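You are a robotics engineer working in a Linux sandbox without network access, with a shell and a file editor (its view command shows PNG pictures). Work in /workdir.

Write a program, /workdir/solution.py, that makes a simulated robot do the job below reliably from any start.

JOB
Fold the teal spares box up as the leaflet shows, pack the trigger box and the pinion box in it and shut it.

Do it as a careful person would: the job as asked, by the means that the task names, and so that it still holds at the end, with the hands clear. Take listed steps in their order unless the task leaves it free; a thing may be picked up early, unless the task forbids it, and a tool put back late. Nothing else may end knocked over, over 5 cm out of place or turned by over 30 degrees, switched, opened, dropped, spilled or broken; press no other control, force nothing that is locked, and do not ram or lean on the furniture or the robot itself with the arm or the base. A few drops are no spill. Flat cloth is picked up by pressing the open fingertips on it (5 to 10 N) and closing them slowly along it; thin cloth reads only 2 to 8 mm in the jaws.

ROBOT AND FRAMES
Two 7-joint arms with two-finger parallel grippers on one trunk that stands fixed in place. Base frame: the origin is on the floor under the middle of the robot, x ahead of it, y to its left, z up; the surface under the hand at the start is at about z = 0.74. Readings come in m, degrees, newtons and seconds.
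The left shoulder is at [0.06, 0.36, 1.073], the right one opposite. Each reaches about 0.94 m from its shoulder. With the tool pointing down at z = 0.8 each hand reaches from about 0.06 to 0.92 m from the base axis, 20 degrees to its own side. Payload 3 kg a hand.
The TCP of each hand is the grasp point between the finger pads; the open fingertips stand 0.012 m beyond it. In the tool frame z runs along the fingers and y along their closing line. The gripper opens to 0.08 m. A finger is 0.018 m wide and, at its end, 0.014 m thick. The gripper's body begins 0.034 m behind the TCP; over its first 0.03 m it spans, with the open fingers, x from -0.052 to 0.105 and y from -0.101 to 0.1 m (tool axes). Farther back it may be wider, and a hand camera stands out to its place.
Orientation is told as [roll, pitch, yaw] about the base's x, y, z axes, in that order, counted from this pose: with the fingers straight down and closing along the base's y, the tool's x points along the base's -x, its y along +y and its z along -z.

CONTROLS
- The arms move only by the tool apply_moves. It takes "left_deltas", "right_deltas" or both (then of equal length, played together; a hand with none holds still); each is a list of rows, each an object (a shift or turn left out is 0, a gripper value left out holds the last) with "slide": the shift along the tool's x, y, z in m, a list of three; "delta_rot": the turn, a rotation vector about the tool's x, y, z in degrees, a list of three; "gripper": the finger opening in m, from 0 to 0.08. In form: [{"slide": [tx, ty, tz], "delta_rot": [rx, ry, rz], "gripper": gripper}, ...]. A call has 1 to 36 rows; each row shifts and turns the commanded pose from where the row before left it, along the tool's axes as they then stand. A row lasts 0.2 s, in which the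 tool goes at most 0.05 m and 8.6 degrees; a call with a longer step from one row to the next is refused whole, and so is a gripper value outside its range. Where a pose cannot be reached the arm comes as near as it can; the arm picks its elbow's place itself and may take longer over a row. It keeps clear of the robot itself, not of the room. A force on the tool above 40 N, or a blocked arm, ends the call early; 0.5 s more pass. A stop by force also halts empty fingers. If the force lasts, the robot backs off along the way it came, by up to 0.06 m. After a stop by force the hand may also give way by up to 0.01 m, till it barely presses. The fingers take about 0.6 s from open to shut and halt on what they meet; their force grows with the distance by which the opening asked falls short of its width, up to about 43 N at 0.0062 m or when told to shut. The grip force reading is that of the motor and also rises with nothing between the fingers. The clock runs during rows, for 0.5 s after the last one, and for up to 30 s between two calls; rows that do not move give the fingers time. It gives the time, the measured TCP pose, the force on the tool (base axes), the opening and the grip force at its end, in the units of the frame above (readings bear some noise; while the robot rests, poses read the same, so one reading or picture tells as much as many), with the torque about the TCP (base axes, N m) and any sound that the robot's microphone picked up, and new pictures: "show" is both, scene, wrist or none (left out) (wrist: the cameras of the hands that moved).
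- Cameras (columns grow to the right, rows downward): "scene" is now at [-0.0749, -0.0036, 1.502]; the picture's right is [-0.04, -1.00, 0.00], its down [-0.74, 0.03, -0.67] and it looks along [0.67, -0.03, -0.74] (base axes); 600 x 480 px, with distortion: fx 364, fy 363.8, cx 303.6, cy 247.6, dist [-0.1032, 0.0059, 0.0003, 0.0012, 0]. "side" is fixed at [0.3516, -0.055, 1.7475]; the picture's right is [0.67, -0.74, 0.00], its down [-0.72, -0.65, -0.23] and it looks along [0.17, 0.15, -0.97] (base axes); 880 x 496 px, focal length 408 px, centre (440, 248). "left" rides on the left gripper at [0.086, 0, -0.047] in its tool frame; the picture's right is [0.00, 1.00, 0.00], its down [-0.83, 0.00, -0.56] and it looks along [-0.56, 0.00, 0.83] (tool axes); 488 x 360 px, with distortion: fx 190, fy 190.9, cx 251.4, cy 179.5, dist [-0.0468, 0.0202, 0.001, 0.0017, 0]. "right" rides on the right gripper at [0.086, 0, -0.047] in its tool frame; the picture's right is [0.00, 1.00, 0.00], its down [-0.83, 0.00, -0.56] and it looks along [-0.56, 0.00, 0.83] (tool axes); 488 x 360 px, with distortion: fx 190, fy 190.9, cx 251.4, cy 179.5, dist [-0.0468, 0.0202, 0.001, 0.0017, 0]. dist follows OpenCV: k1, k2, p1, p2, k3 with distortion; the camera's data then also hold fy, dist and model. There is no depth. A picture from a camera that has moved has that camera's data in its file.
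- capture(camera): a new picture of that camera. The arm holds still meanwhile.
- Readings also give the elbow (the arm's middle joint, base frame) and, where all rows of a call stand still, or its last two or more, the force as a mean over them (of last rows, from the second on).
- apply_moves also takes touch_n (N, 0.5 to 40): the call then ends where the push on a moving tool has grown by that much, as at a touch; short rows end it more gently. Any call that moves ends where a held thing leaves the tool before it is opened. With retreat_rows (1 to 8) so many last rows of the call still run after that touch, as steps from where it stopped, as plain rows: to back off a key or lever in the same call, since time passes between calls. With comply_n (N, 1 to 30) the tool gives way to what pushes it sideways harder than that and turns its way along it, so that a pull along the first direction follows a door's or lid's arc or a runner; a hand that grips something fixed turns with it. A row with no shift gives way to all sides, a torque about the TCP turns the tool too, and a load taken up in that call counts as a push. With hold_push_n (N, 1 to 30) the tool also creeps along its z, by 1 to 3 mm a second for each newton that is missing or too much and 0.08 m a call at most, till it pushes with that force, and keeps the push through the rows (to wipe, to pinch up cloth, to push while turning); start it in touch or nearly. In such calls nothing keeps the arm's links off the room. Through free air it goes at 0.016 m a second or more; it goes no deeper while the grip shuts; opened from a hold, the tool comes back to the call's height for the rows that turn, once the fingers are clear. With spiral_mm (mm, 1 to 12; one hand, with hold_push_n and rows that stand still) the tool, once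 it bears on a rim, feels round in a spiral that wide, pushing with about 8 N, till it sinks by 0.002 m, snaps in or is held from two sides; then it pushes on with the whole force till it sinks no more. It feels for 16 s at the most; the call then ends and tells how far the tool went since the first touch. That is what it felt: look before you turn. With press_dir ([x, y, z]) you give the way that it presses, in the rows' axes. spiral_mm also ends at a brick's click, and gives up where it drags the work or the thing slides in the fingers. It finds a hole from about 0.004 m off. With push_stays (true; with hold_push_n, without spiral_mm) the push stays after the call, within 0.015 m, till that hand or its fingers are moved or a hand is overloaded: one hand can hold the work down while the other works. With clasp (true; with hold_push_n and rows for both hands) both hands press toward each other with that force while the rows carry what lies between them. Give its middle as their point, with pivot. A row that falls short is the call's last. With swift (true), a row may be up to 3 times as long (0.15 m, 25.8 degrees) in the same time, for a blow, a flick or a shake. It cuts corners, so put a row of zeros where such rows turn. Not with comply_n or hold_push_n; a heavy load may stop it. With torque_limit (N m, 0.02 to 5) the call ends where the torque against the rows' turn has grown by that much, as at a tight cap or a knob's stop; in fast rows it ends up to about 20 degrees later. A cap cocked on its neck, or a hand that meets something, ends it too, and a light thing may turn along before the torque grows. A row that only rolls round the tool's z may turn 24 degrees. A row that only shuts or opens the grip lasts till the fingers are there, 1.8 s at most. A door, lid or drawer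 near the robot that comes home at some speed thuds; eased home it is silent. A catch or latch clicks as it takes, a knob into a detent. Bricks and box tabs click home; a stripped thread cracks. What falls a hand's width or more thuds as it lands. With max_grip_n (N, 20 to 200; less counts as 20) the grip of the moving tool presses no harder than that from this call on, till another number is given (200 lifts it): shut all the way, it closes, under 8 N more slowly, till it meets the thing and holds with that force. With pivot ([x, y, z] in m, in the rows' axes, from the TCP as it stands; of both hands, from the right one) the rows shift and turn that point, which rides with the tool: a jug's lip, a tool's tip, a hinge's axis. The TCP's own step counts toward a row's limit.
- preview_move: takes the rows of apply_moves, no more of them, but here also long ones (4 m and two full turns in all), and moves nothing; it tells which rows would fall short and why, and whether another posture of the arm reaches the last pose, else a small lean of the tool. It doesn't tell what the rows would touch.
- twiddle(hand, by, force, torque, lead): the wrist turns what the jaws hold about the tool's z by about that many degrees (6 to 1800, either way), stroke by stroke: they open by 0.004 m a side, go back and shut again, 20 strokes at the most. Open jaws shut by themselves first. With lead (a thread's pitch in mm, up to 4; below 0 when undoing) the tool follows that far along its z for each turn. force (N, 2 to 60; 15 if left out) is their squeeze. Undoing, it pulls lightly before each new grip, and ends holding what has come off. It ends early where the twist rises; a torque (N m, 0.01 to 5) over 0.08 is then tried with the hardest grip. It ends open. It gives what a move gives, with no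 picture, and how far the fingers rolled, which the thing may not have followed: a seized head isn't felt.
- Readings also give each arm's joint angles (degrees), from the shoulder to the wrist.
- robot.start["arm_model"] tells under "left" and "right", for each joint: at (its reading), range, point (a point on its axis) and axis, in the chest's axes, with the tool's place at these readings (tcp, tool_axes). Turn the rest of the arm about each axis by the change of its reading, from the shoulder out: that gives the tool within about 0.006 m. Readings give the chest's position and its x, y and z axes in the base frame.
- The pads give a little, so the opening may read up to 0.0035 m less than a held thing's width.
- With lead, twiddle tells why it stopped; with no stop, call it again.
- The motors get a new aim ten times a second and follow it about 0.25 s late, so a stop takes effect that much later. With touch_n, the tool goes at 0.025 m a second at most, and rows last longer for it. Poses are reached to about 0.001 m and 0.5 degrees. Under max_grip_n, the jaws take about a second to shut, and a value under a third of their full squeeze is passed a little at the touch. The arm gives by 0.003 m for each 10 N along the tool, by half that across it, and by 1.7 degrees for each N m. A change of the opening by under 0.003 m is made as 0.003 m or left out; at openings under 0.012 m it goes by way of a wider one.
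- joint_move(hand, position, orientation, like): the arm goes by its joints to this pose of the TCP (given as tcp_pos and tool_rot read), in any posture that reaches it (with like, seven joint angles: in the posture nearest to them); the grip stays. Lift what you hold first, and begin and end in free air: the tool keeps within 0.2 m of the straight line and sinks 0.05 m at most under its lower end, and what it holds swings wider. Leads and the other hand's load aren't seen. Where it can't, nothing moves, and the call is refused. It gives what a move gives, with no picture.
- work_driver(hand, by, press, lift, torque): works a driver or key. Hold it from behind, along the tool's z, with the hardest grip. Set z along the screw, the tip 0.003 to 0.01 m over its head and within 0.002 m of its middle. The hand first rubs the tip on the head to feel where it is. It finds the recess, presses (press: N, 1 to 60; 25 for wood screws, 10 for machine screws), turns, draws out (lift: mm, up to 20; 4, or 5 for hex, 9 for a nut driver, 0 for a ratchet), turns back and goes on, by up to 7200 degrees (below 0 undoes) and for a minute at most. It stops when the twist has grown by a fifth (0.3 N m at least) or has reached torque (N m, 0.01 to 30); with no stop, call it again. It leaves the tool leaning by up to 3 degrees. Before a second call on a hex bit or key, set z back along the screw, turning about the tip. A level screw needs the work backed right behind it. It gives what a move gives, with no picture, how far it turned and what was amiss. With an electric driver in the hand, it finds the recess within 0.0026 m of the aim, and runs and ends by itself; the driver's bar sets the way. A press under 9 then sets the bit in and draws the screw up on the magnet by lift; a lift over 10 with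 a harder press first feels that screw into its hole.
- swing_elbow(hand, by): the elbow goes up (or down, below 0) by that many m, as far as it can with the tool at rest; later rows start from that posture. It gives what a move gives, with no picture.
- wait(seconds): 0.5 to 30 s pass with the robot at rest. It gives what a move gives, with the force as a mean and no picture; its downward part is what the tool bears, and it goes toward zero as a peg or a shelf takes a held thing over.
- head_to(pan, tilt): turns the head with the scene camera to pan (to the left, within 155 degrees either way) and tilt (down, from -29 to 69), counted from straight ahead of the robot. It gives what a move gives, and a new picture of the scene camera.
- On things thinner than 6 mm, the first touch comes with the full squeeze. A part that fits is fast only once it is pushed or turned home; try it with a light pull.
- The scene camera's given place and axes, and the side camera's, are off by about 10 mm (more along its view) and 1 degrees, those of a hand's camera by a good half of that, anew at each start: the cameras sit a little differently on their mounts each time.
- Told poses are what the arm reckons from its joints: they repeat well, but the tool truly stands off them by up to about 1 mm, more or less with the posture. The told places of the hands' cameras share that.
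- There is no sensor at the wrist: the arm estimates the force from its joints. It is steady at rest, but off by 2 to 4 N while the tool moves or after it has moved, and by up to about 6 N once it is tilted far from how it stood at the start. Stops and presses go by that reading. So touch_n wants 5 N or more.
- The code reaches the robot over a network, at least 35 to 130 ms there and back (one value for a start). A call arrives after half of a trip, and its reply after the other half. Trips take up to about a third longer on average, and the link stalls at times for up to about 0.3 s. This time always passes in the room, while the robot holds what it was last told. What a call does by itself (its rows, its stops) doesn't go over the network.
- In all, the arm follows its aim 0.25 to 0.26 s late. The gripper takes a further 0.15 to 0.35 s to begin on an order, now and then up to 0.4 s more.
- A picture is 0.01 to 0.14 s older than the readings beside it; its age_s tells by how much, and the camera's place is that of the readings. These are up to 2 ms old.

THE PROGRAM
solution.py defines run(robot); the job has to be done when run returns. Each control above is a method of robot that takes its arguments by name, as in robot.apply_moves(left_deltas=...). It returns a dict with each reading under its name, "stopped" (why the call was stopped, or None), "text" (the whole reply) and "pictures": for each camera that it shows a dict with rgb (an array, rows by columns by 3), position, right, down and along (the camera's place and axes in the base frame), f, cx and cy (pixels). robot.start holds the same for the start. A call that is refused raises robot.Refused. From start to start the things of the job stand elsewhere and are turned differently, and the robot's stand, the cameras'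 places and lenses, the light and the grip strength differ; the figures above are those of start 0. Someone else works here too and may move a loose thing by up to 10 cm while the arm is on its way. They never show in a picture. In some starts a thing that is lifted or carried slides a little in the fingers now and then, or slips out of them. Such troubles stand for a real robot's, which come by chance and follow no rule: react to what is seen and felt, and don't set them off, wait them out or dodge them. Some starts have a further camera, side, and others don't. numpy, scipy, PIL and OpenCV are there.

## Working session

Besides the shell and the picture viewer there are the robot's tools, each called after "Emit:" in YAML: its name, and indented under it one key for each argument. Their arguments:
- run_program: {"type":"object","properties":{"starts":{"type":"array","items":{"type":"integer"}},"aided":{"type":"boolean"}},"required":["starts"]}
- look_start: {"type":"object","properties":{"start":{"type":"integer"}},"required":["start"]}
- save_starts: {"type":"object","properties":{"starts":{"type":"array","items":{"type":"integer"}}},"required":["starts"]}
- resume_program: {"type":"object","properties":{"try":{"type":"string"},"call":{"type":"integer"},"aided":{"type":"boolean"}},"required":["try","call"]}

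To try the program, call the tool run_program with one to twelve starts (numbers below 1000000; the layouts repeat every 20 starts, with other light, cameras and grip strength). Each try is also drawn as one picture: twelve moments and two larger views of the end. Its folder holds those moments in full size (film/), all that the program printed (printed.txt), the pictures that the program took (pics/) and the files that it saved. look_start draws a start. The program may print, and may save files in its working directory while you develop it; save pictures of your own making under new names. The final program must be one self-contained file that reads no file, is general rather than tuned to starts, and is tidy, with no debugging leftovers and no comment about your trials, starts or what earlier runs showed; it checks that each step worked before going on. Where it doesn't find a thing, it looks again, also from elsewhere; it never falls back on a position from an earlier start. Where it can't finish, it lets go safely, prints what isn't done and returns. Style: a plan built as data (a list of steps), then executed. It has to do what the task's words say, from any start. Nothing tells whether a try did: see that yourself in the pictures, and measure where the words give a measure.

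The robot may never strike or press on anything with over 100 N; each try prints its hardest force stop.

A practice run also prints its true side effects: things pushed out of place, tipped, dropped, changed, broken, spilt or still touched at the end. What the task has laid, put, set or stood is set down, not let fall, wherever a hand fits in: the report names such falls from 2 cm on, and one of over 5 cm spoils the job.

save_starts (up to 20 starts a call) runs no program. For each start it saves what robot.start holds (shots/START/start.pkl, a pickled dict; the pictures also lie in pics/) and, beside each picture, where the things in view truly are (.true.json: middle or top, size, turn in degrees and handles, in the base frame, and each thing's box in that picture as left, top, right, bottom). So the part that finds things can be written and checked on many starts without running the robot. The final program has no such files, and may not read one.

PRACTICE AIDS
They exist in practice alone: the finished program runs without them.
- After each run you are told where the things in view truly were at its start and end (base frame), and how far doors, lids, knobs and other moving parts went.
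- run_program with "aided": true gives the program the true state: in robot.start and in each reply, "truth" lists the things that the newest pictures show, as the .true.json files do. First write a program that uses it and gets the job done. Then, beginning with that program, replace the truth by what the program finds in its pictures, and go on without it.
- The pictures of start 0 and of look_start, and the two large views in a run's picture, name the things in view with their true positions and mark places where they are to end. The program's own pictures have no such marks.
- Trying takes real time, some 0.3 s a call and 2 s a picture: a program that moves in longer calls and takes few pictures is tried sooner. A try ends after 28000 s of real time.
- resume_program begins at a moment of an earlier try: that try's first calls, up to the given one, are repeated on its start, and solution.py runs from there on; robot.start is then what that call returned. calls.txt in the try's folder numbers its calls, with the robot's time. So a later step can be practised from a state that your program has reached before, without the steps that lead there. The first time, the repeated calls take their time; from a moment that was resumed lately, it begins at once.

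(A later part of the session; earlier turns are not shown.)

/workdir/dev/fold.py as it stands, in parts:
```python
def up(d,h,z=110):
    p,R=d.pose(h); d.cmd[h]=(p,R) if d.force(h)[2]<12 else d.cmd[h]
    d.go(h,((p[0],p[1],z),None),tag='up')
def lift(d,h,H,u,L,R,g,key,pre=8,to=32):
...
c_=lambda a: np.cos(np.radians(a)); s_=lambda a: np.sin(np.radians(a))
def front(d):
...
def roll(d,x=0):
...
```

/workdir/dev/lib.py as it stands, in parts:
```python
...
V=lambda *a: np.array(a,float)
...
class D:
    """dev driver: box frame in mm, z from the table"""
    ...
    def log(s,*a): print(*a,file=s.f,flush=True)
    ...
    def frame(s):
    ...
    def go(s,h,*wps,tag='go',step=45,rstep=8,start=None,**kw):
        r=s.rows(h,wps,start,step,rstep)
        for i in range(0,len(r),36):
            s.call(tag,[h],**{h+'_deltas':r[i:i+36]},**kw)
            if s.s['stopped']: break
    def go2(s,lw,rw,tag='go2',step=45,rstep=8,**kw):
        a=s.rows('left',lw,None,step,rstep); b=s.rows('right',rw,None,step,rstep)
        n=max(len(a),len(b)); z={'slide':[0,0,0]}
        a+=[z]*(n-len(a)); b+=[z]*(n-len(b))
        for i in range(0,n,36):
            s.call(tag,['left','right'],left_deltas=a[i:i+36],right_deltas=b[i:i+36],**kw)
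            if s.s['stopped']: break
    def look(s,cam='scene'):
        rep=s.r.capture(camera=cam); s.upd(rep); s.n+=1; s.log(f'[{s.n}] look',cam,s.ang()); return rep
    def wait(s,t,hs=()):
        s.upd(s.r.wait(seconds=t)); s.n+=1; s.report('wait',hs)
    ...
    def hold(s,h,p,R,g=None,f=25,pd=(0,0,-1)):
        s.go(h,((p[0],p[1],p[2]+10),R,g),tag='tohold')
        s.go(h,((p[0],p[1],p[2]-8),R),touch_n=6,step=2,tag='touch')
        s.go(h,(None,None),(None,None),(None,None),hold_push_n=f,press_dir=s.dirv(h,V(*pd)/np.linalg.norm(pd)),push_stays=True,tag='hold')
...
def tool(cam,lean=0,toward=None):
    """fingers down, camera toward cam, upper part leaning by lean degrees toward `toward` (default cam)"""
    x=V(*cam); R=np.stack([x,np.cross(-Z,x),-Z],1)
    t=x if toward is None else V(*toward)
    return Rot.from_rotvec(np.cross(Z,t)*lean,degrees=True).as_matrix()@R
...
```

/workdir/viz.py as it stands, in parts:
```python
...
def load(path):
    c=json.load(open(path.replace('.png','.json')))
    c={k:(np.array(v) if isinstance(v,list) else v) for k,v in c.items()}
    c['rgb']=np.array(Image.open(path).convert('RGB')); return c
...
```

```bash
cd /workdir && cat dev/lib.py && cat dev/fold.py && cat dev/e9.py && cat dev/mk.sh dev/last.sh dev/crop.py
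```

```text
import numpy as np, os
from scipy.spatial.transform import Rotation as Rot
R0=np.diag([-1.,1,-1])
def toR(rpy): return Rot.from_euler('xyz',rpy,degrees=True).as_matrix()@R0
def rx(a): return Rot.from_euler('x',a,degrees=True).as_matrix()
def ry(a): return Rot.from_euler('y',a,degrees=True).as_matrix()
def rz(a): return Rot.from_euler('z',a,degrees=True).as_matrix()
fm=lambda v: '('+' '.join(f'{x:.1f}' for x in v)+')'
V=lambda *a: np.array(a,float)
SHORT={'left side':'LS','right side':'RS','left front ear':'LFE','right front ear':'RFE','left back ear':'LBE','right back ear':'RBE','front wall':'FW','wall top':'WT','inner wall':'IW','back wall':'BW','lid':'LID','left lid wing':'LW','right lid wing':'RW','lid flap':'FL'}
class D:
    """dev driver: box frame in mm, z from the table"""
    def __init__(s,robot):
        s.r=robot; s.s=robot.start; s.f=open('log.txt','w'); s.th={}; s.n=0
        s.upd(s.s); s.frame(); s.cmd={h:s.pose(h) for h in ('left','right')}
    def log(s,*a): print(*a,file=s.f,flush=True)
    def upd(s,rep):
        if 'left_tcp_pos' in rep: s.s=rep
        s.seen={t['name']:t for t in rep.get('truth',[])}
        s.th.update(s.seen)
    def frame(s):
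        b=s.th['teal spares box']; c=V(b['centre'][0],b['centre'][1],.74); y=(b['yaw']+90)%180-90
        P={'left side':(-91.5,0),'right side':(91.5,0),'front wall':(0,-81.5),'back wall':(0,81.5)}
        A=[(0,0)]; Bq=[c[:2]*1000]
        for k,v in P.items():
            if 'teal spares box '+k in s.seen: A.append(v); Bq.append(V(*s.seen['teal spares box '+k]['pivot'][:2])*1000)
        A=np.array(A,float); Bq=np.array(Bq)
        if len(A)>=4:
            a=A-A.mean(0); q=Bq-Bq.mean(0)
            y2=np.degrees(np.arctan2((a[:,0]*q[:,1]-a[:,1]*q[:,0]).sum(),(a*q).sum()))
            y=np.clip(y2,y-.5,y+.5); c[:2]=(Bq.mean(0)-rz(y)[:2,:2]@A.mean(0))/1000
        B=rz(y)
        if hasattr(s,'cmd'):
            for h,(p,R) in s.cmd.items(): s.cmd[h]=(B.T@(s.B@p+(s.c-c)*1000),B.T@s.B@R)
        s.c=c; s.B=B
    def ang(s):
        b=s.th['teal spares box']
        o=f"box {np.round(s.B.T@(V(*b['centre'])-s.c)*1000,0)} y{b['yaw']} t{b.get('tilt')} "
        return o+' '.join(f"{v}{s.seen['teal spares box '+k]['now']:.0f}" for k,v in SHORT.items() if 'teal spares box '+k in s.seen and abs(s.seen['teal spares box '+k]['now'])>0.4)
    def pose(s,h):
        R=s.B.T@toR(s.s[h+'_tool_rot'])
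        p=s.B.T@(V(*s.s[h+'_tcp_pos'])-s.c)*1000
        return p+R[:,2]*12,R
    def force(s,h): return s.B.T@V(*s.s[h+'_wrist_force'])
    def rows(s,h,wps,start=None,step=45,rstep=8):
        p,R=start or s.cmd[h]; out=[]
        for w in wps:
            p2=V(*w[0]) if w[0] is not None else p; R2=w[1] if len(w)>1 and w[1] is not None else R; g=w[2] if len(w)>2 else None
            rv=Rot.from_matrix(R.T@R2).as_rotvec(degrees=True)
            n=int(max(np.ceil((np.linalg.norm(p2-p)+12*np.radians(np.linalg.norm(rv)))/step),np.ceil(np.linalg.norm(rv)/rstep),1))
            dp=(p2-p)/n
            for i in range(n):
                Rn=R@Rot.from_rotvec(rv/n,degrees=True).as_matrix()
                d=dp-12*(Rn[:,2]-R[:,2])
                r={'slide':[float(v) for v in R.T@d/1000],'delta_rot':[float(v) for v in rv/n]}
                if g is not None: r['gripper']=g/1000
                out.append(r); R=Rn
            p=p2
        s.cmd[h]=(p,R)
        return out
    def call(s,tag,hs,**kw):
        s.upd(s.r.apply_moves(**kw)); s.n+=1
        if s.s['stopped'] or 'out of reach' in s.s['text'] or 'hold_push_n' in kw or 'comply_n' in kw:
            for h in hs: s.cmd[h]=s.pose(h)
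        for h in hs:
            if np.linalg.norm(s.force(h))<6 and np.linalg.norm(s.cmd[h][0]-s.pose(h)[0])>2.5: s.cmd[h]=s.pose(h)
        s.report(tag,hs)
        if s.s['stopped'] and 'changed by as much' not in s.s['stopped'] and getattr(s,'strict',1): raise SystemExit
    def report(s,tag,hs):
        o=f"[{s.n}] {tag}: "
        for h in (('left','right') if getattr(s,'both',0) else hs):
            p,R=s.pose(h); o+=f"{h[0]} {fm(p)} F{fm(s.force(h))} g{s.s[h+'_opening']*1000:.1f} "
        o+=s.ang()
        if s.s['stopped']: o+=' TOUCH' if 'changed by as much' in s.s['stopped'] else ' STOP '+str(s.s['stopped'])[11:400]
        extra=[l for l in s.s['text'].split('\n') if not l.startswith(('time','left_','right_','chest','head pan','left joints','right joints','truth','stops so far'))]
        if extra and not s.s['stopped']: o+=' TXT '+' | '.join(extra)[:250]
        s.log(o)
    def go(s,h,*wps,tag='go',step=45,rstep=8,start=None,**kw):
        r=s.rows(h,wps,start,step,rstep)
        for i in range(0,len(r),36):
            s.call(tag,[h],**{h+'_deltas':r[i:i+36]},**kw)
            if s.s['stopped']: break
    def go2(s,lw,rw,tag='go2',step=45,rstep=8,**kw):
        a=s.rows('left',lw,None,step,rstep); b=s.rows('right',rw,None,step,rstep)
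        n=max(len(a),len(b)); z={'slide':[0,0,0]}
        a+=[z]*(n-len(a)); b+=[z]*(n-len(b))
        for i in range(0,n,36):
            s.call(tag,['left','right'],left_deltas=a[i:i+36],right_deltas=b[i:i+36],**kw)
            if s.s['stopped']: break
    def look(s,cam='scene'):
        rep=s.r.capture(camera=cam); s.upd(rep); s.n+=1; s.log(f'[{s.n}] look',cam,s.ang()); return rep
    def wait(s,t,hs=()):
        s.upd(s.r.wait(seconds=t)); s.n+=1; s.report('wait',hs)
    def a(s,k): return s.th['teal spares box '+{v:k for k,v in SHORT.items()}[k]]['now']
    def bx(s): return s.B.T@(V(*s.th['teal spares box']['centre'])-s.c)*1000
    def dirv(s,h,v): return [float(x) for x in s.pose(h)[1].T@V(*v)]
    def hold(s,h,p,R,g=None,f=25,pd=(0,0,-1)):
        s.go(h,((p[0],p[1],p[2]+10),R,g),tag='tohold')
        s.go(h,((p[0],p[1],p[2]-8),R),touch_n=6,step=2,tag='touch')
        s.go(h,(None,None),(None,None),(None,None),hold_push_n=f,press_dir=s.dirv(h,V(*pd)/np.linalg.norm(pd)),push_stays=True,tag='hold')
def arc(p,a0,a1,u=V(1,0,0),L=45.5,n=None):
    n=n or int(abs(a1-a0)/4+.99)
    f=lambda a: L*((1-np.cos(np.radians(a)))*u+V(0,0,np.sin(np.radians(a))))
    return [(p+f(a)-f(a0),None) for a in np.linspace(a0,a1,n+1)[1:]]

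Z=V(0,0,1); X=V(1,0,0); Y=V(0,1,0)
def tool(cam,lean=0,toward=None):
    """fingers down, camera toward cam, upper part leaning by lean degrees toward `toward` (default cam)"""
    x=V(*cam); R=np.stack([x,np.cross(-Z,x),-Z],1)
    t=x if toward is None else V(*toward)
    return Rot.from_rotvec(np.cross(Z,t)*lean,degrees=True).as_matrix()@R
def turn(d,h,p,R,g=None,tag='turn'):
    """move with yaw kept in the arm's range"""
    p0,Ra=d.cmd[h]
    mid=-60 if h=='left' else 40
    def yw(Q):
        Q=d.B@Q; return (np.degrees(np.arctan2(-Q[1,0],-Q[0,0]))-mid+180)%360-180+mid
    dy=yw(R)-yw(Ra); w=[]
    if abs(dy)>100: w.append(((p0+V(*p))/2,rz(dy/2)@Ra,g))
    d.go(h,*w,(p,R,g),tag=tag)
from scipy.optimize import least_squares
def fk(m,q):
    R=np.eye(3); t=np.zeros(3); pts=[]
    for a,p,dq in zip(m['axis'],m['point'],np.asarray(q)-m['at']):
        pts.append(R@p+t); Q=Rot.from_rotvec(V(*a)*dq,degrees=True).as_matrix()
        t=t+R@(p-Q@p); R=R@Q
    return R@m['tcp']+t,R@np.array(m['tool_axes']).T,pts
def swivel(pts):
    n=pts[4]-pts[0]; n/=np.linalg.norm(n); o=np.cross(Z,n)*np.sign(pts[0][1]); o/=np.linalg.norm(o)
    u=Z-n*n[2]; u/=np.linalg.norm(u); e=pts[3]-pts[0]
    return np.degrees(np.arctan2(e@o,e@u))
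def ik(m,p,R,psi):
    def res(q):
        t,Q,pts=fk(m,q); return np.r_[(t-p)*1000,Rot.from_matrix(Q@R.T).as_rotvec(degrees=True)*3,(swivel(pts)-psi)*.3]
    lo,hi=np.array(m['range']).T; lo[1]=0
    return min((least_squares(res,[-20,55,65,115,-65,55,s],bounds=(lo+4,hi-4),max_nfev=40) for s in (-130,40)),key=lambda r:r.cost+1e-5*abs(r.x[6]+45)).x
MODEL={}
def post(d,h,p,R,psi=50):
    m=d.r.start['arm_model'][h]
    Rb=d.B@R; pb=d.c+d.B@(V(*p)-12*R[:,2])/1000
    q=ik(m,pb-V(*d.r.start['chest position']),Rb,psi)
    try: d.upd(d.r.joint_move(hand=h,position=pb.tolist(),orientation=Rot.from_matrix(Rb@R0.T).as_euler('xyz',degrees=True).tolist(),like=q.tolist()))
    except d.r.Refused as e: d.log('REFUSED',str(e)[:300]); raise
    d.n+=1; d.cmd[h]=(V(*p),R); d.report('post',[h])
def psis(d):
    return [round(swivel(fk(d.r.start['arm_model'][h],d.s[h+'_joint angles'])[2])) for h in ('left','right')]
def up(d,h,z=110):
    p,R=d.pose(h); d.cmd[h]=(p,R) if d.force(h)[2]<12 else d.cmd[h]
    d.go(h,((p[0],p[1],z),None),tag='up')
def lift(d,h,H,u,L,R,g,key,pre=8,to=32):
    P=lambda r,z: H+u*r+Z*z
    d.go(h,(P(L+14,60),R,g),(P(L+14,6),R))
    d.go(h,(P(L+14,-5),R),touch_n=5,step=1,tag='touch table')
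    z=d.pose(h)[0][2]
    d.go(h,(P(L+14,z+1),R),(P(L,z+1),R),touch_n=6,step=2,tag='touch edge')
    r=(d.pose(h)[0]-H)@u
    q=P(r-pre,z+.3)
    d.go(h,(P(r+1,z+.3),R),(q,R),(q,R),*arc(q,0,to,u=-u,L=L,n=6),tag='lift')
    d.go(h,(P(r+5,L*np.sin(np.radians(to))),R),tag='back')
    return r-9-L,z
def bend(d,h,H,u,L,R,a0,a1,dwell,tilt=28,z0=0.3):
    """second stroke and over-bend"""
    c=lambda a: np.cos(np.radians(a)); s=lambda a: np.sin(np.radians(a))
    def W(r,z,t=0):
        Q=Rot.from_rotvec(np.cross(Z,u)*t,degrees=True).as_matrix()
        return (H+u*r+Z*z+Q@u*9,Q@R)
    zt=max(L*s(a0)-7,1.2); e=L*s(a0)-zt
    w=[W(L+5,z0+zt)]
    for b in np.linspace(a0,70,9):
        t=max(0,b-25)*.36
        w.append(W(L*c(b)+1.5*s(b)-3-e*s(t),z0+L*s(b)-e*c(t),t))
    r=L-9
    for b in np.linspace(85,a1,7):
        w.append(W(r*c(b)+1.5*s(b),1.5+r*s(b)-1.5*c(b),min(tilt,16+(b-70)*.3)))
    d.go(h,*w,tag=f'bend {a1}',step=15)
    d.wait(dwell,[h])
    d.go(h,*w[-2:-7:-1],W(L*.6,L-5,10),W(L*.6,L+40),tag='back',step=25)
def ear(d,h,sx,sy,R,a1=152,dwell=7,r=40,a0=0,side=80):
    def W(b,extra=0):
        k=np.clip((b-40)/50,0,1); t=18*(1-k); z=11+13*k
        H=V(sx*(91.5+(14+24*k)/np.tan(np.radians(side))),sy*78,z)
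        b=np.radians(b); dd=V(-sx*np.sin(b),sy*np.cos(b),0); n=V(sx*np.cos(b),sy*np.sin(b),0)
        return (H+r*dd+((14+k)*abs(n[0])+9*abs(n[1])+1.5+extra)*n,ry(sx*t)@R,0)
    p,Q,_=W(a0,12)
    d.go(h,((p[0],p[1],80),R,0),((p[0]+sx*15,p[1],60),Q,0),W(a0,12),*[W(b) for b in np.linspace(a0,45,5)],tag=f'ear {sx} {sy}')
    d.go(h,*[W(b) for b in np.linspace(55,a1,10)],tag=f'ear {sx} {sy}')
    d.wait(dwell,[h])
    w=[W(b) for b in np.linspace(a1,90,5)[1:]]+[W(90,12)]
    d.go(h,*w,(w[-1][0]+Z*55,R),tag='back')
def sides(d):
    post(d,'left',(60,200,200),tool(-X)); post(d,'right',(-60,-150,200),tool(-X,20))
    d.go2([((160,0,150),tool(-X),80)],[((-60,0,150),tool(-X,20),80)])
    d.hold('right',(-35,0,6),tool(-X,20),f=30,pd=(-.2,0,-1))
    d.frame(); d.log(psis(d))
    e,z=lift(d,'left',V(91.5,0,0),X,45.5,tool(-X),80,'RS')
    d.frame()
    bend(d,'left',V(91.5,0,0),X,45.5,tool(-X),9,136,8)
    d.log(psis(d))
    up(d,'right')
    d.go2([((60,200,200),tool(-X))],[((-150,-60,110),tool(-X))])
    post(d,'left',(60,200,200),tool(X,-3),62); d.look(); d.frame()
    d.go('left',((35,25,110),tool(X,-2)))
    d.hold('left',(35,25,4),tool(X,-2),f=30,pd=(-.1,0,-1))
    d.frame(); d.log(psis(d))
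    e,z=lift(d,'right',V(-91.5,-15,0),-X,45.5,tool(-X),80,'LS')
    d.frame()
    bend(d,'right',V(-91.5,-15,0),-X,45.5,tool(-X),9,136,8)
    d.log(psis(d))
    up(d,'left')
    d.go2([((0,220,200),None)],[((-60,-200,200),None)])
def ears(d):
    d.look(); d.frame()
    post(d,'left',(0,220,200),tool(Y)); post(d,'right',(0,-200,200),tool(-Y)); d.look(); d.frame()
    d.go('left',((0,62,100),None))
    d.hold('left',(0,62,3),tool(Y),f=20)
    for sx in (1,-1): ear(d,'right',sx,-1,tool(-Y))
    d.log(psis(d))
    up(d,'left'); d.go2([((0,150,100),None)],[((0,-55,100),None,80)])
    d.hold('right',(0,-55,3),tool(-Y),f=20)
    for sx in (1,-1): ear(d,'left',sx,1,tool(Y),r=36)
    d.log(psis(d))
    up(d,'right')
c_=lambda a: np.cos(np.radians(a)); s_=lambda a: np.sin(np.radians(a))
def front(d):
    d.look(); d.frame()
    d.go2([((0,55,100),tool(Y),80)],[((0,-192,120),tool(-Y),80)])
    d.hold('left',(0,55,3),tool(Y),f=28)
    d.frame()
    H=V(0,-81.5,0); u=-Y; R=tool(-Y); h='right'
    lift(d,h,H,u,96.1,R,80,'FW',pre=5,to=24)
    def W(r,z,t=0):
        Q=Rot.from_rotvec(np.cross(Z,u)*t,degrees=True).as_matrix()
        return (H+u*r+Z*z+Q@u*9,Q@R)
    d.go(h,W(102,1.2),tag='s2 low',step=15)
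    d.go(h,W(93,1.5),W(90,10),W(87,20),W(83,30),tag='s2a',step=15)
    d.go(h,W(76,41,3),W(67,50,6),tag='s2b',step=15)
    d.go(h,W(52,61,10),tag='s2b',step=15)
    w=[W(30,71,15),W(5,78,20),W(-18,78,20)]
    d.go(h,*w[:2],tag='s2c',step=15); d.go(h,w[2],tag='s2d',step=15)
    d.wait(7,[h])
    d.go(h,*w[::-1],W(70,70,20),W(70,130),tag='back')
def roll(d,x=0):
    if d.a('FW')<30: raise SystemExit
    h='right'
    def W(T,s,w,extra=0,phi=None):
        phi=min(25,(180-T)*.5) if phi is None else phi
        B=V(x,-81.5+6.6*s_(T/2),46.4+6.6*c_(T/2)); dd=V(0,s_(T),c_(T)); n=V(0,-c_(T),s_(T)); e=V(0,c_(phi),s_(phi))
        P=B+s*dd+(1.5+extra+max(0,-14*e@n))*n
        return (P-e*w/2,tool(-X,phi,-Y),w)
    d.go(h,((x,-190,130),tool(-X,25,-Y),32))
    d.go(h,((x,-170,62),None),tag='down')
    d.go(h,((x,-130,68),None),W(20,24,32),tag='in',step=20)
    d.go(h,W(40,24,32),W(60,22,32),W(75,21,32),W(90,22,32),tag='T90',step=8)
    d.look('side')
    d.go(h,W(105,23,32),W(120,25,32),tag='T120',step=5)
    d.go(h,W(135,28,32),tag='T135',step=5)
    d.go('left',((0,55,12),None),((0,62,14),None),tag='off'); d.go('left',((0,75,30),None),((0,200,150),None))
    d.look('side')
    for T,s,w in ((150,30,25),(165,30,17),(180,30,9)):
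        d.go(h,W(T,s,w),*[(None,None)]*3,tag=f'T{T}',step=4)
    d.go(h,(None,None,0),(None,None),tag='squeeze'); d.log(d.s['text'][-300:])
    d.wait(3,[h])
    d.go(h,(None,None,40),(None,None),tag='open')
    up(d,h)
def run(robot):
    d=D(robot); d.both=1
    try:
        front(d); roll(d)
        d.go2([((0,220,200),None)],[((0,-200,200),None)])
    except SystemExit: pass
    d.look('side'); d.look()
#!/bin/bash
cat /workdir/dev/lib.py /workdir/dev/fold.py /workdir/dev/$1.py > /workdir/solution.py
#!/bin/bash
cd /workdir; r=$(ls -d runs/* | sort -t/ -k2 -n | tail -1); echo $r; cat $r/log.txt | tail -${1:-200} | sed -E 's/([0-9])\.[0-9]/\1/g; s/ g(79|80)//g; s/ t0//; s/\. +/ /g; s/\.\]/]/; s/hand out of reach, approached as far as the arm can//' | cut -c1-${2:-230}; tail -5 $r/printed.txt
import sys,glob; sys.path.insert(0,'/workdir')
from viz import *
# crop.py out.png half  file1 file2 ... : crops round the box's true centre
out=sys.argv[1]; T=[]
for f in sys.argv[3:]:
    im=np.array(Image.open(f).convert('RGB')); a=im.astype(int)
    m=((a[...,1]>a[...,0]*1.45)&(a[...,2]>a[...,0]*1.3)&(a[...,1]>40)).astype('uint8')
    n,l,st,c=cv2.connectedComponentsWithStats(cv2.morphologyEx(m,cv2.MORPH_OPEN,np.ones((5,5)))); k=1+np.argmax(st[1:,4])
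    x,y,w,h=st[k,:4]; H=int(sys.argv[2]) or int(max(w,h)*.6)
    cx,cy=x+w//2,y+h//2
    T.append(np.array(Image.fromarray(im).crop((cx-H,cy-H*3//4,cx+H,cy+H*3//4)).resize((640,480),Image.BICUBIC)))
while len(T)%2: T.append(T[0]*0)
Image.fromarray(np.vstack([np.hstack(T[i:i+2]) for i in range(0,len(T),2)])).save(out)
```

View /workdir/pics/leaf0.png

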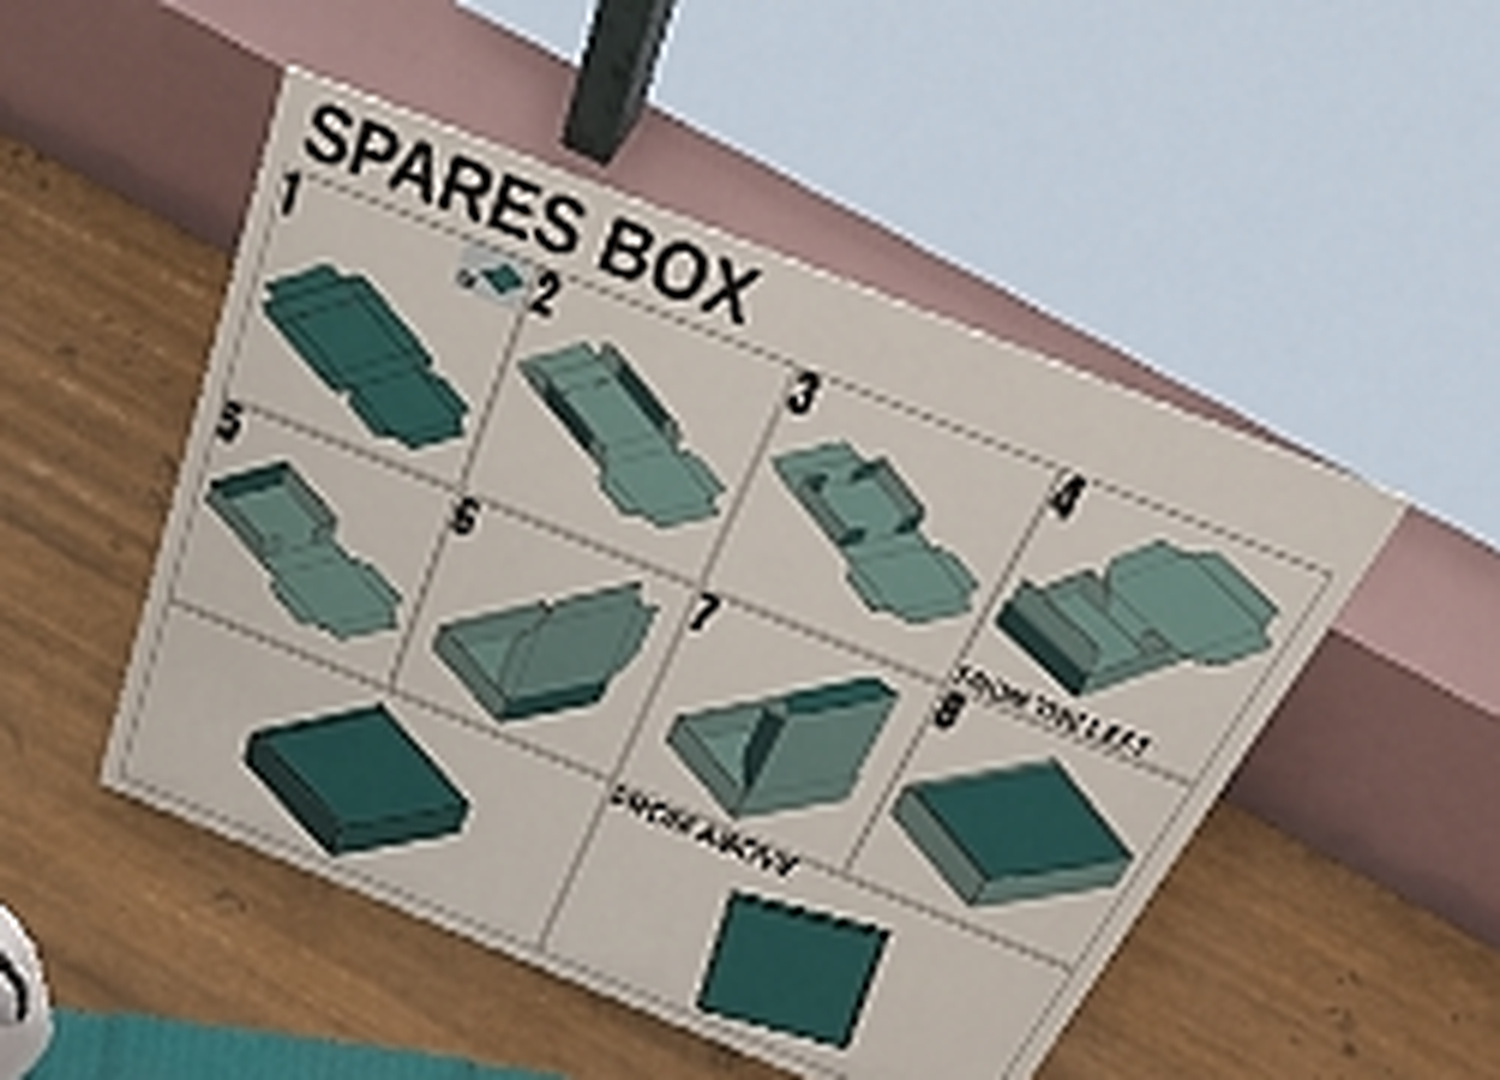

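View /workdir/start0/pics/000_scene.png

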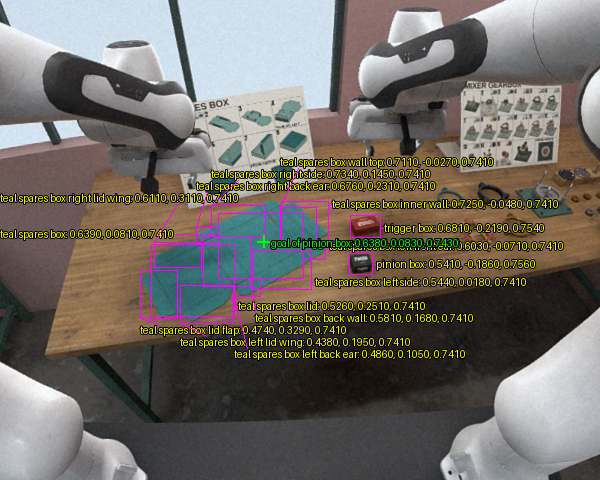

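```bash
cd /workdir && ls runs | tail -8; dev/last.sh 60 200; cat runs/029*/calls.txt | tail -5; python3 -c "
import json
t=json.load(open('shots/14/pics/000_scene.true.json'))
for x in (t if isinstance(t,list) else t.get('things',t))[:4]: print(x)
"
```

```text
022_start14
023_start14
024_start14
025_start14
026_start14
027_start14
028_start14
029_start14
runs/029_start14
[1] look scene box [0 0 1] y9 LFE90 RFE88 LBE91 RBE89
[2] go2: l (-0 54 100) F(-1 0 1) r (-0 -191 119) F(-1 -0 0) box [0 0 1] y9 LS74 RS74 LFE90 RFE88 LBE91 RBE89
[3] tohold: l (-1 54 13) F(-1 1 0) r (-0 -191 119) F(-2 0 -0) box [0 0 1] y9 LS74 RS74 LFE90 RFE88 LBE91 RBE89
[4] touch: l (-1 54 3) F(-2 0 0) r (-0 -191 119) F(-2 0 0) box [0 0 1] y9 LS74 RS74 LFE90 RFE88 LBE91 RBE89 TOUCH
[5] hold: l (-1 54 2) F(-7 4 28) r (-0 -191 120) F(-2 0 0) box [0 0 1] y9 LS74 RS74 LFE90 RFE88 LBE91 RBE89
[6] go: l (-0 53 2) F(-7 3 28) r (-0 -191 6) F(0 0 1) box [-0 -0 1] y9 LS74 RS74 LFE90 RFE88 LBE91 RBE89
[7] touch table: l (-0 53 2) F(-6 3 27) r (-0 -190 0) F(0 1 0) box [-0 -0 1] y9 LS74 RS74 LFE90 RFE88 LBE91 RBE89 TOUCH
[8] touch edge: l (-0 53 2) F(-7 4 28) r (-0 -188 1) F(-0 0 0) box [-0 -0 1] y9 LS74 RS74 LFE90 RFE88 LBE91 RBE89 TOUCH
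[9] lift: l (-0 53 2) F(-6 4 27) r (0 -179 39) F(-2 -7 0) box [-0 -0 1] y9 LS74 RS74 LFE90 RFE88 LBE91 RBE89 FW11 WT13 IW12
[10] back: l (-0 53 2) F(-7 4 29) r (-1 -193 38) F(-2 1 1) box [-0 -0 1] y9 LS74 RS74 LFE90 RFE88 LBE91 RBE89
[11] s2 low: l (-0 54 2) F(-6 3 27) r (0 -192 0) F(-1 -0 1) box [-0 -0 1] y9 LS74 RS74 LFE90 RFE88 LBE91 RBE89
[12] s2a: l (-0 54 3) F(-7 7 27) r (0 -179 30) F(-4 -12 3) box [1 1 1] y9 LS74 RS74 LFE90 RFE88 LBE91 RBE89 WT18 IW18
[13] s2b: l (0 54 3) F(-7 7 28) r (-0 -157 48) F(-1 0 -0) box [1 1 1] y9 LS74 RS74 LFE90 RFE88 LBE91 RBE89 WT10 IW6
[14] s2b: l (0 54 3) F(-6 6 27) r (-0 -142 59) F(-1 1 0) box [1 1 1] y9 LS74 RS74 LFE90 RFE88 LBE91 RBE89 WT10 IW6
[15] s2c: l (0 54 3) F(-4 4 27) r (-0 -94 75) F(-1 -0 0) box [1 1 1] y9 LS74 RS74 LFE90 RFE88 LBE91 RBE89 WT10 IW6
[16] s2d: l (0 54 3) F(-4 4 27) r (-0 -72 74) F(-0 0 -0) box [ 1 -0 1] y9 LS74 RS74 LFE90 RFE88 LBE91 RBE89 WT10 IW6
[17] wait: l (0 54 3) F(-4 4 27) r (-0 -72 75) F(-0 0 -0) box [ 1 -0 1] y9 LS74 RS74 LFE90 RFE88 LBE91 RBE89 WT10 IW6
[18] back: l (0 53 3) F(-4 3 26) r (-0 -161 129) F(-1 -0 -0) box [ 1 -0 1] y9 LS74 RS74 LFE90 RFE88 LBE91 RBE89 WT10 IW6
[19] look side box [ 1 -0 1] y9 LS74 RS74 LFE90 RFE88 LBE91 RBE89 WT10 IW6
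[20] look scene box [ 1 -0 1] y9 LS74 RS74 LFE90 RFE88 LBE91 RBE89 WT10 IW6
79 189.5 s apply_moves
80 197.2 s wait
81 199.2 s apply_moves
82 199.3 s capture
83 199.5 s capture
{'name': 'teal spares box', 'centre': [0.518, 0.091, 0.741], 'size': [0.183, 0.163, 0.003], 'yaw': 9.0, 'tilt': 0, 'foot_top_z': [0.74, 0.743], 'box': [208, 228, 280, 296]}
{'name': 'trigger box', 'centre': [0.633, -0.313, 0.754], 'size': [0.075, 0.045, 0.028], 'yaw': -109.0, 'tilt': 0, 'foot_top_z': [0.74, 0.768], 'box': [372, 205, 401, 227]}
{'name': 'teal spares box inside', 'top': [0.518, 0.093, 0.743], 'size': [0.156, 0.126], 'yaw': 9.0}
{'name': 'pinion box', 'centre': [0.617, -0.157, 0.756], 'size': [0.05, 0.04, 0.032], 'yaw': -104.0, 'tilt': 0, 'foot_top_z': [0.74, 0.772], 'box': [323, 213, 343, 233]}
```

```bash
cd /workdir && for r in 027 028; do echo $r; cat runs/${r}_start14/log.txt | sed -E 's/l \([^)]*\) F\([^)]*\) g[0-9.]+ //; s/box \[[^]]*\] y[0-9.]+ t[0-9.]+//; s/(LS|RS|LFE|RFE|LBE|RBE)[0-9]+ ?//g' | sed -n 7,24p | cut -c1-150; done; cat runs/029_start14/log.txt | sed -E 's/l \([^)]*\) F\([^)]*\) g[0-9.]+ //; s/box \[[^]]*\] y[0-9.]+ t[0-9.]+//; s/(LS|RS|LFE|RFE|LBE|RBE)[0-9]+ ?//g' | sed -n 6,14p | cut -c1-150
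```

```text
027
[7] touch table: r (-0.7 -190.9 0.2) F(0.8 0.7 0.9) g79.5  TOUCH
[8] touch edge: r (0.1 -188.8 1.5) F(1.0 0.4 -0.3) g79.5  TOUCH
[9] lift: r (0.4 -178.9 39.5) F(-1.9 -7.6 1.3) g79.5  FW11 WT13 IW12
[10] back: r (0.8 -193.7 39.0) F(-0.8 0.7 1.7) g79.5  
[11] s2a: r (1.4 -163.6 45.6) F(-1.4 1.6 0.7) g79.5  WT6 IW4
[12] s2b: r (1.6 -116.6 78.8) F(-1.9 1.8 -0.9) g79.5  WT6 IW4
[13] s2c: r (0.6 -66.1 78.5) F(-0.7 0.4 0.2) g79.5  WT6 IW4
[14] wait: r (1.2 -66.2 78.7) F(-1.0 0.4 0.0) g79.5  WT6 IW4
[15] back: r (1.3 -160.5 129.4) F(-2.1 0.0 2.1) g79.5  WT6 IW4
[16] go: r (1.3 -190.3 129.7) F(-3.2 0.0 0.7) g32.5  WT6 IW4
[17] down: r (0.2 -169.7 61.3) F(-2.3 -1.3 0.9) g32.5  WT6 IW4
[18] in: r (1.5 -97.2 72.7) F(-1.2 -1.0 -0.2) g32.5  WT6 IW4
[19] T90: r (0.7 -68.9 45.2) F(-1.9 -1.2 0.7) g32.5  WT6 IW4
[20] look side  WT6 IW4
[21] T120: r (0.9 -67.7 30.8) F(-1.1 0.4 2.2) g32.5  WT6 IW4
[22] T135: r (-0.2 -69.0 22.6) F(0.2 -0.5 1.2) g32.5  WT6 IW4
[23] up: r (1.6 -61.7 40.5) F(0.5 -0.2 -0.1) g32.5  WT6 IW4 STOP row 3 (right hand): the force on the tool passed its limit at 56 N (the readings are 
[24] look side  WT6 IW4
028
[7] touch table: r (-0.5 -190.6 0.2) F(0.9 1.1 0.8) g79.5  TOUCH
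[8] touch edge: r (-0.0 -188.6 1.7) F(-0.8 0.7 0.5) g79.5  TOUCH
[9] lift: r (0.4 -179.0 39.1) F(-2.6 -7.5 0.5) g79.5  FW11 WT13 IW12
[10] back: r (-1.0 -193.0 38.7) F(-2.2 1.2 1.7) g79.5  
[11] s2a: r (1.4 -178.4 28.8) F(-3.4 -19.4 7.2) g79.8  WT15 IW20
[12] s2b: r (0.5 -142.4 58.4) F(-1.3 0.4 0.8) g79.5  IW20
[13] s2c: r (0.1 -95.4 74.7) F(-0.8 0.2 0.6) g79.5  IW20
[14] s2d: r (0.3 -72.5 74.1) F(-1.5 1.0 -0.8) g79.5  IW20
[15] wait: r (-0.0 -72.2 74.7) F(-0.9 1.3 -1.4) g79.5  IW20
[16] back: r (-0.1 -160.6 129.3) F(-0.3 1.5 0.5) g79.5  IW20
[17] look side  IW20
[18] look scene  IW20
[6] go: r (-0.5 -191.1 6.1) F(0.2 0.8 1.1) g79.5  
[7] touch table: r (-0.5 -190.6 0.2) F(0.9 1.1 0.8) g79.5  TOUCH
[8] touch edge: r (-0.0 -188.6 1.7) F(-0.8 0.7 0.5) g79.5  TOUCH
[9] lift: r (0.4 -179.0 39.1) F(-2.6 -7.5 0.5) g79.5  FW11 WT13 IW12
[10] back: r (-1.0 -193.0 38.7) F(-2.2 1.2 1.7) g79.5  
[11] s2 low: r (0.6 -192.3 0.7) F(-1.0 -0.4 1.1) g79.5  
[12] s2a: r (0.9 -179.1 30.4) F(-4.0 -12.6 3.7) g79.5  WT18 IW18
[13] s2b: r (-0.1 -157.3 48.7) F(-1.3 0.1 -0.1) g79.5  WT10 IW6
[14] s2b: r (-0.1 -142.8 59.1) F(-1.1 1.2 0.2) g79.5  WT10 IW6
```

```bash
cd /workdir && python3 - <<'E'
s=open('dev/fold.py').read()
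i=s.index('def front(d):'); j=s.index('def roll(d')
new='''def front(d):
    d.look(); d.frame()
    d.go2([((0,35,100),tool(Y),80)],[((0,-192,120),tool(-Y),80)])
    d.hold('left',(0,35,3),tool(Y),f=28)
    d.frame()
    H=V(0,-81.5,0); u=-Y; R=tool(-Y); h='right'
    e0,z0=lift(d,h,V(0,-126.6,0),u,51,R,80,'FW',pre=7,to=40)
    d.look('side')
    def W(r,z,t=0,e=0):
        Q=Rot.from_rotvec(np.cross(Z,u)*t,degrees=True).as_matrix()
        return (H+u*(r+e0)+Z*(z+z0)+Q@(u*9-Z*e),Q@R)
    d.go(h,W(102,1.2),tag='s2 low',step=15)
    C=91
    E=lambda b: W(C*c_(b),C*s_(b),min(22,(b-8)*1.0),11)
    d.go(h,E(8),E(12),E(16),E(20),E(25),tag='s2a',step=15)
    d.go(h,E(30),E(35),E(40),tag='s2b',step=15)
    d.go(h,E(47),E(54),E(60),tag='s2c',step=15)
    w=[W(26,57,22),W(14,50,22),W(0,42,22),W(-2,42,22)]
    d.go(h,*w[:2],tag='s2d',step=15); d.go(h,*w[2:],tag='s2e',step=15)
    d.wait(5,[h])
    d.go(h,W(30,42,22),W(70,50,22),W(90,130),tag='back')
    up(d,'left'); d.go('left',((0,60,100),None))
    d.hold('left',(0,60,3),tool(Y),f=28)
    d.look('side')
'''
open('dev/fold.py','w').write(s[:i]+new+s[j:])
E
cat > dev/e9.py <<'E'
def run(robot):
    d=D(robot)
    try:
        front(d)
    except SystemExit: pass
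    d.look('side'); d.look()
E
cat > dev/last.sh <<'E'
#!/bin/bash
# last.sh [n] [cols] [drop-regex]
cd /workdir; r=$(ls -d runs/* | sort -t/ -k2 -n | tail -1); echo $r; cat $r/log.txt | tail -${1:-200} | sed -E "s/ ?(${3:-ZZZ})-?[0-9]+//g" | sed -E 's/([0-9])\.[0-9]/\1/g; s/ g(79|80)//g; s/ t0//; s/\. +/ /g; s/\.\]/]/; s/hand out of reach, approached as far as the arm can//; s/box \[ */b[/; s/-0 /0 /g; s/  +/ /g' | cut -c1-${2:-230}; tail -5 $r/printed.txt
E
dev/mk.sh e9
```

```text
(no output)
```

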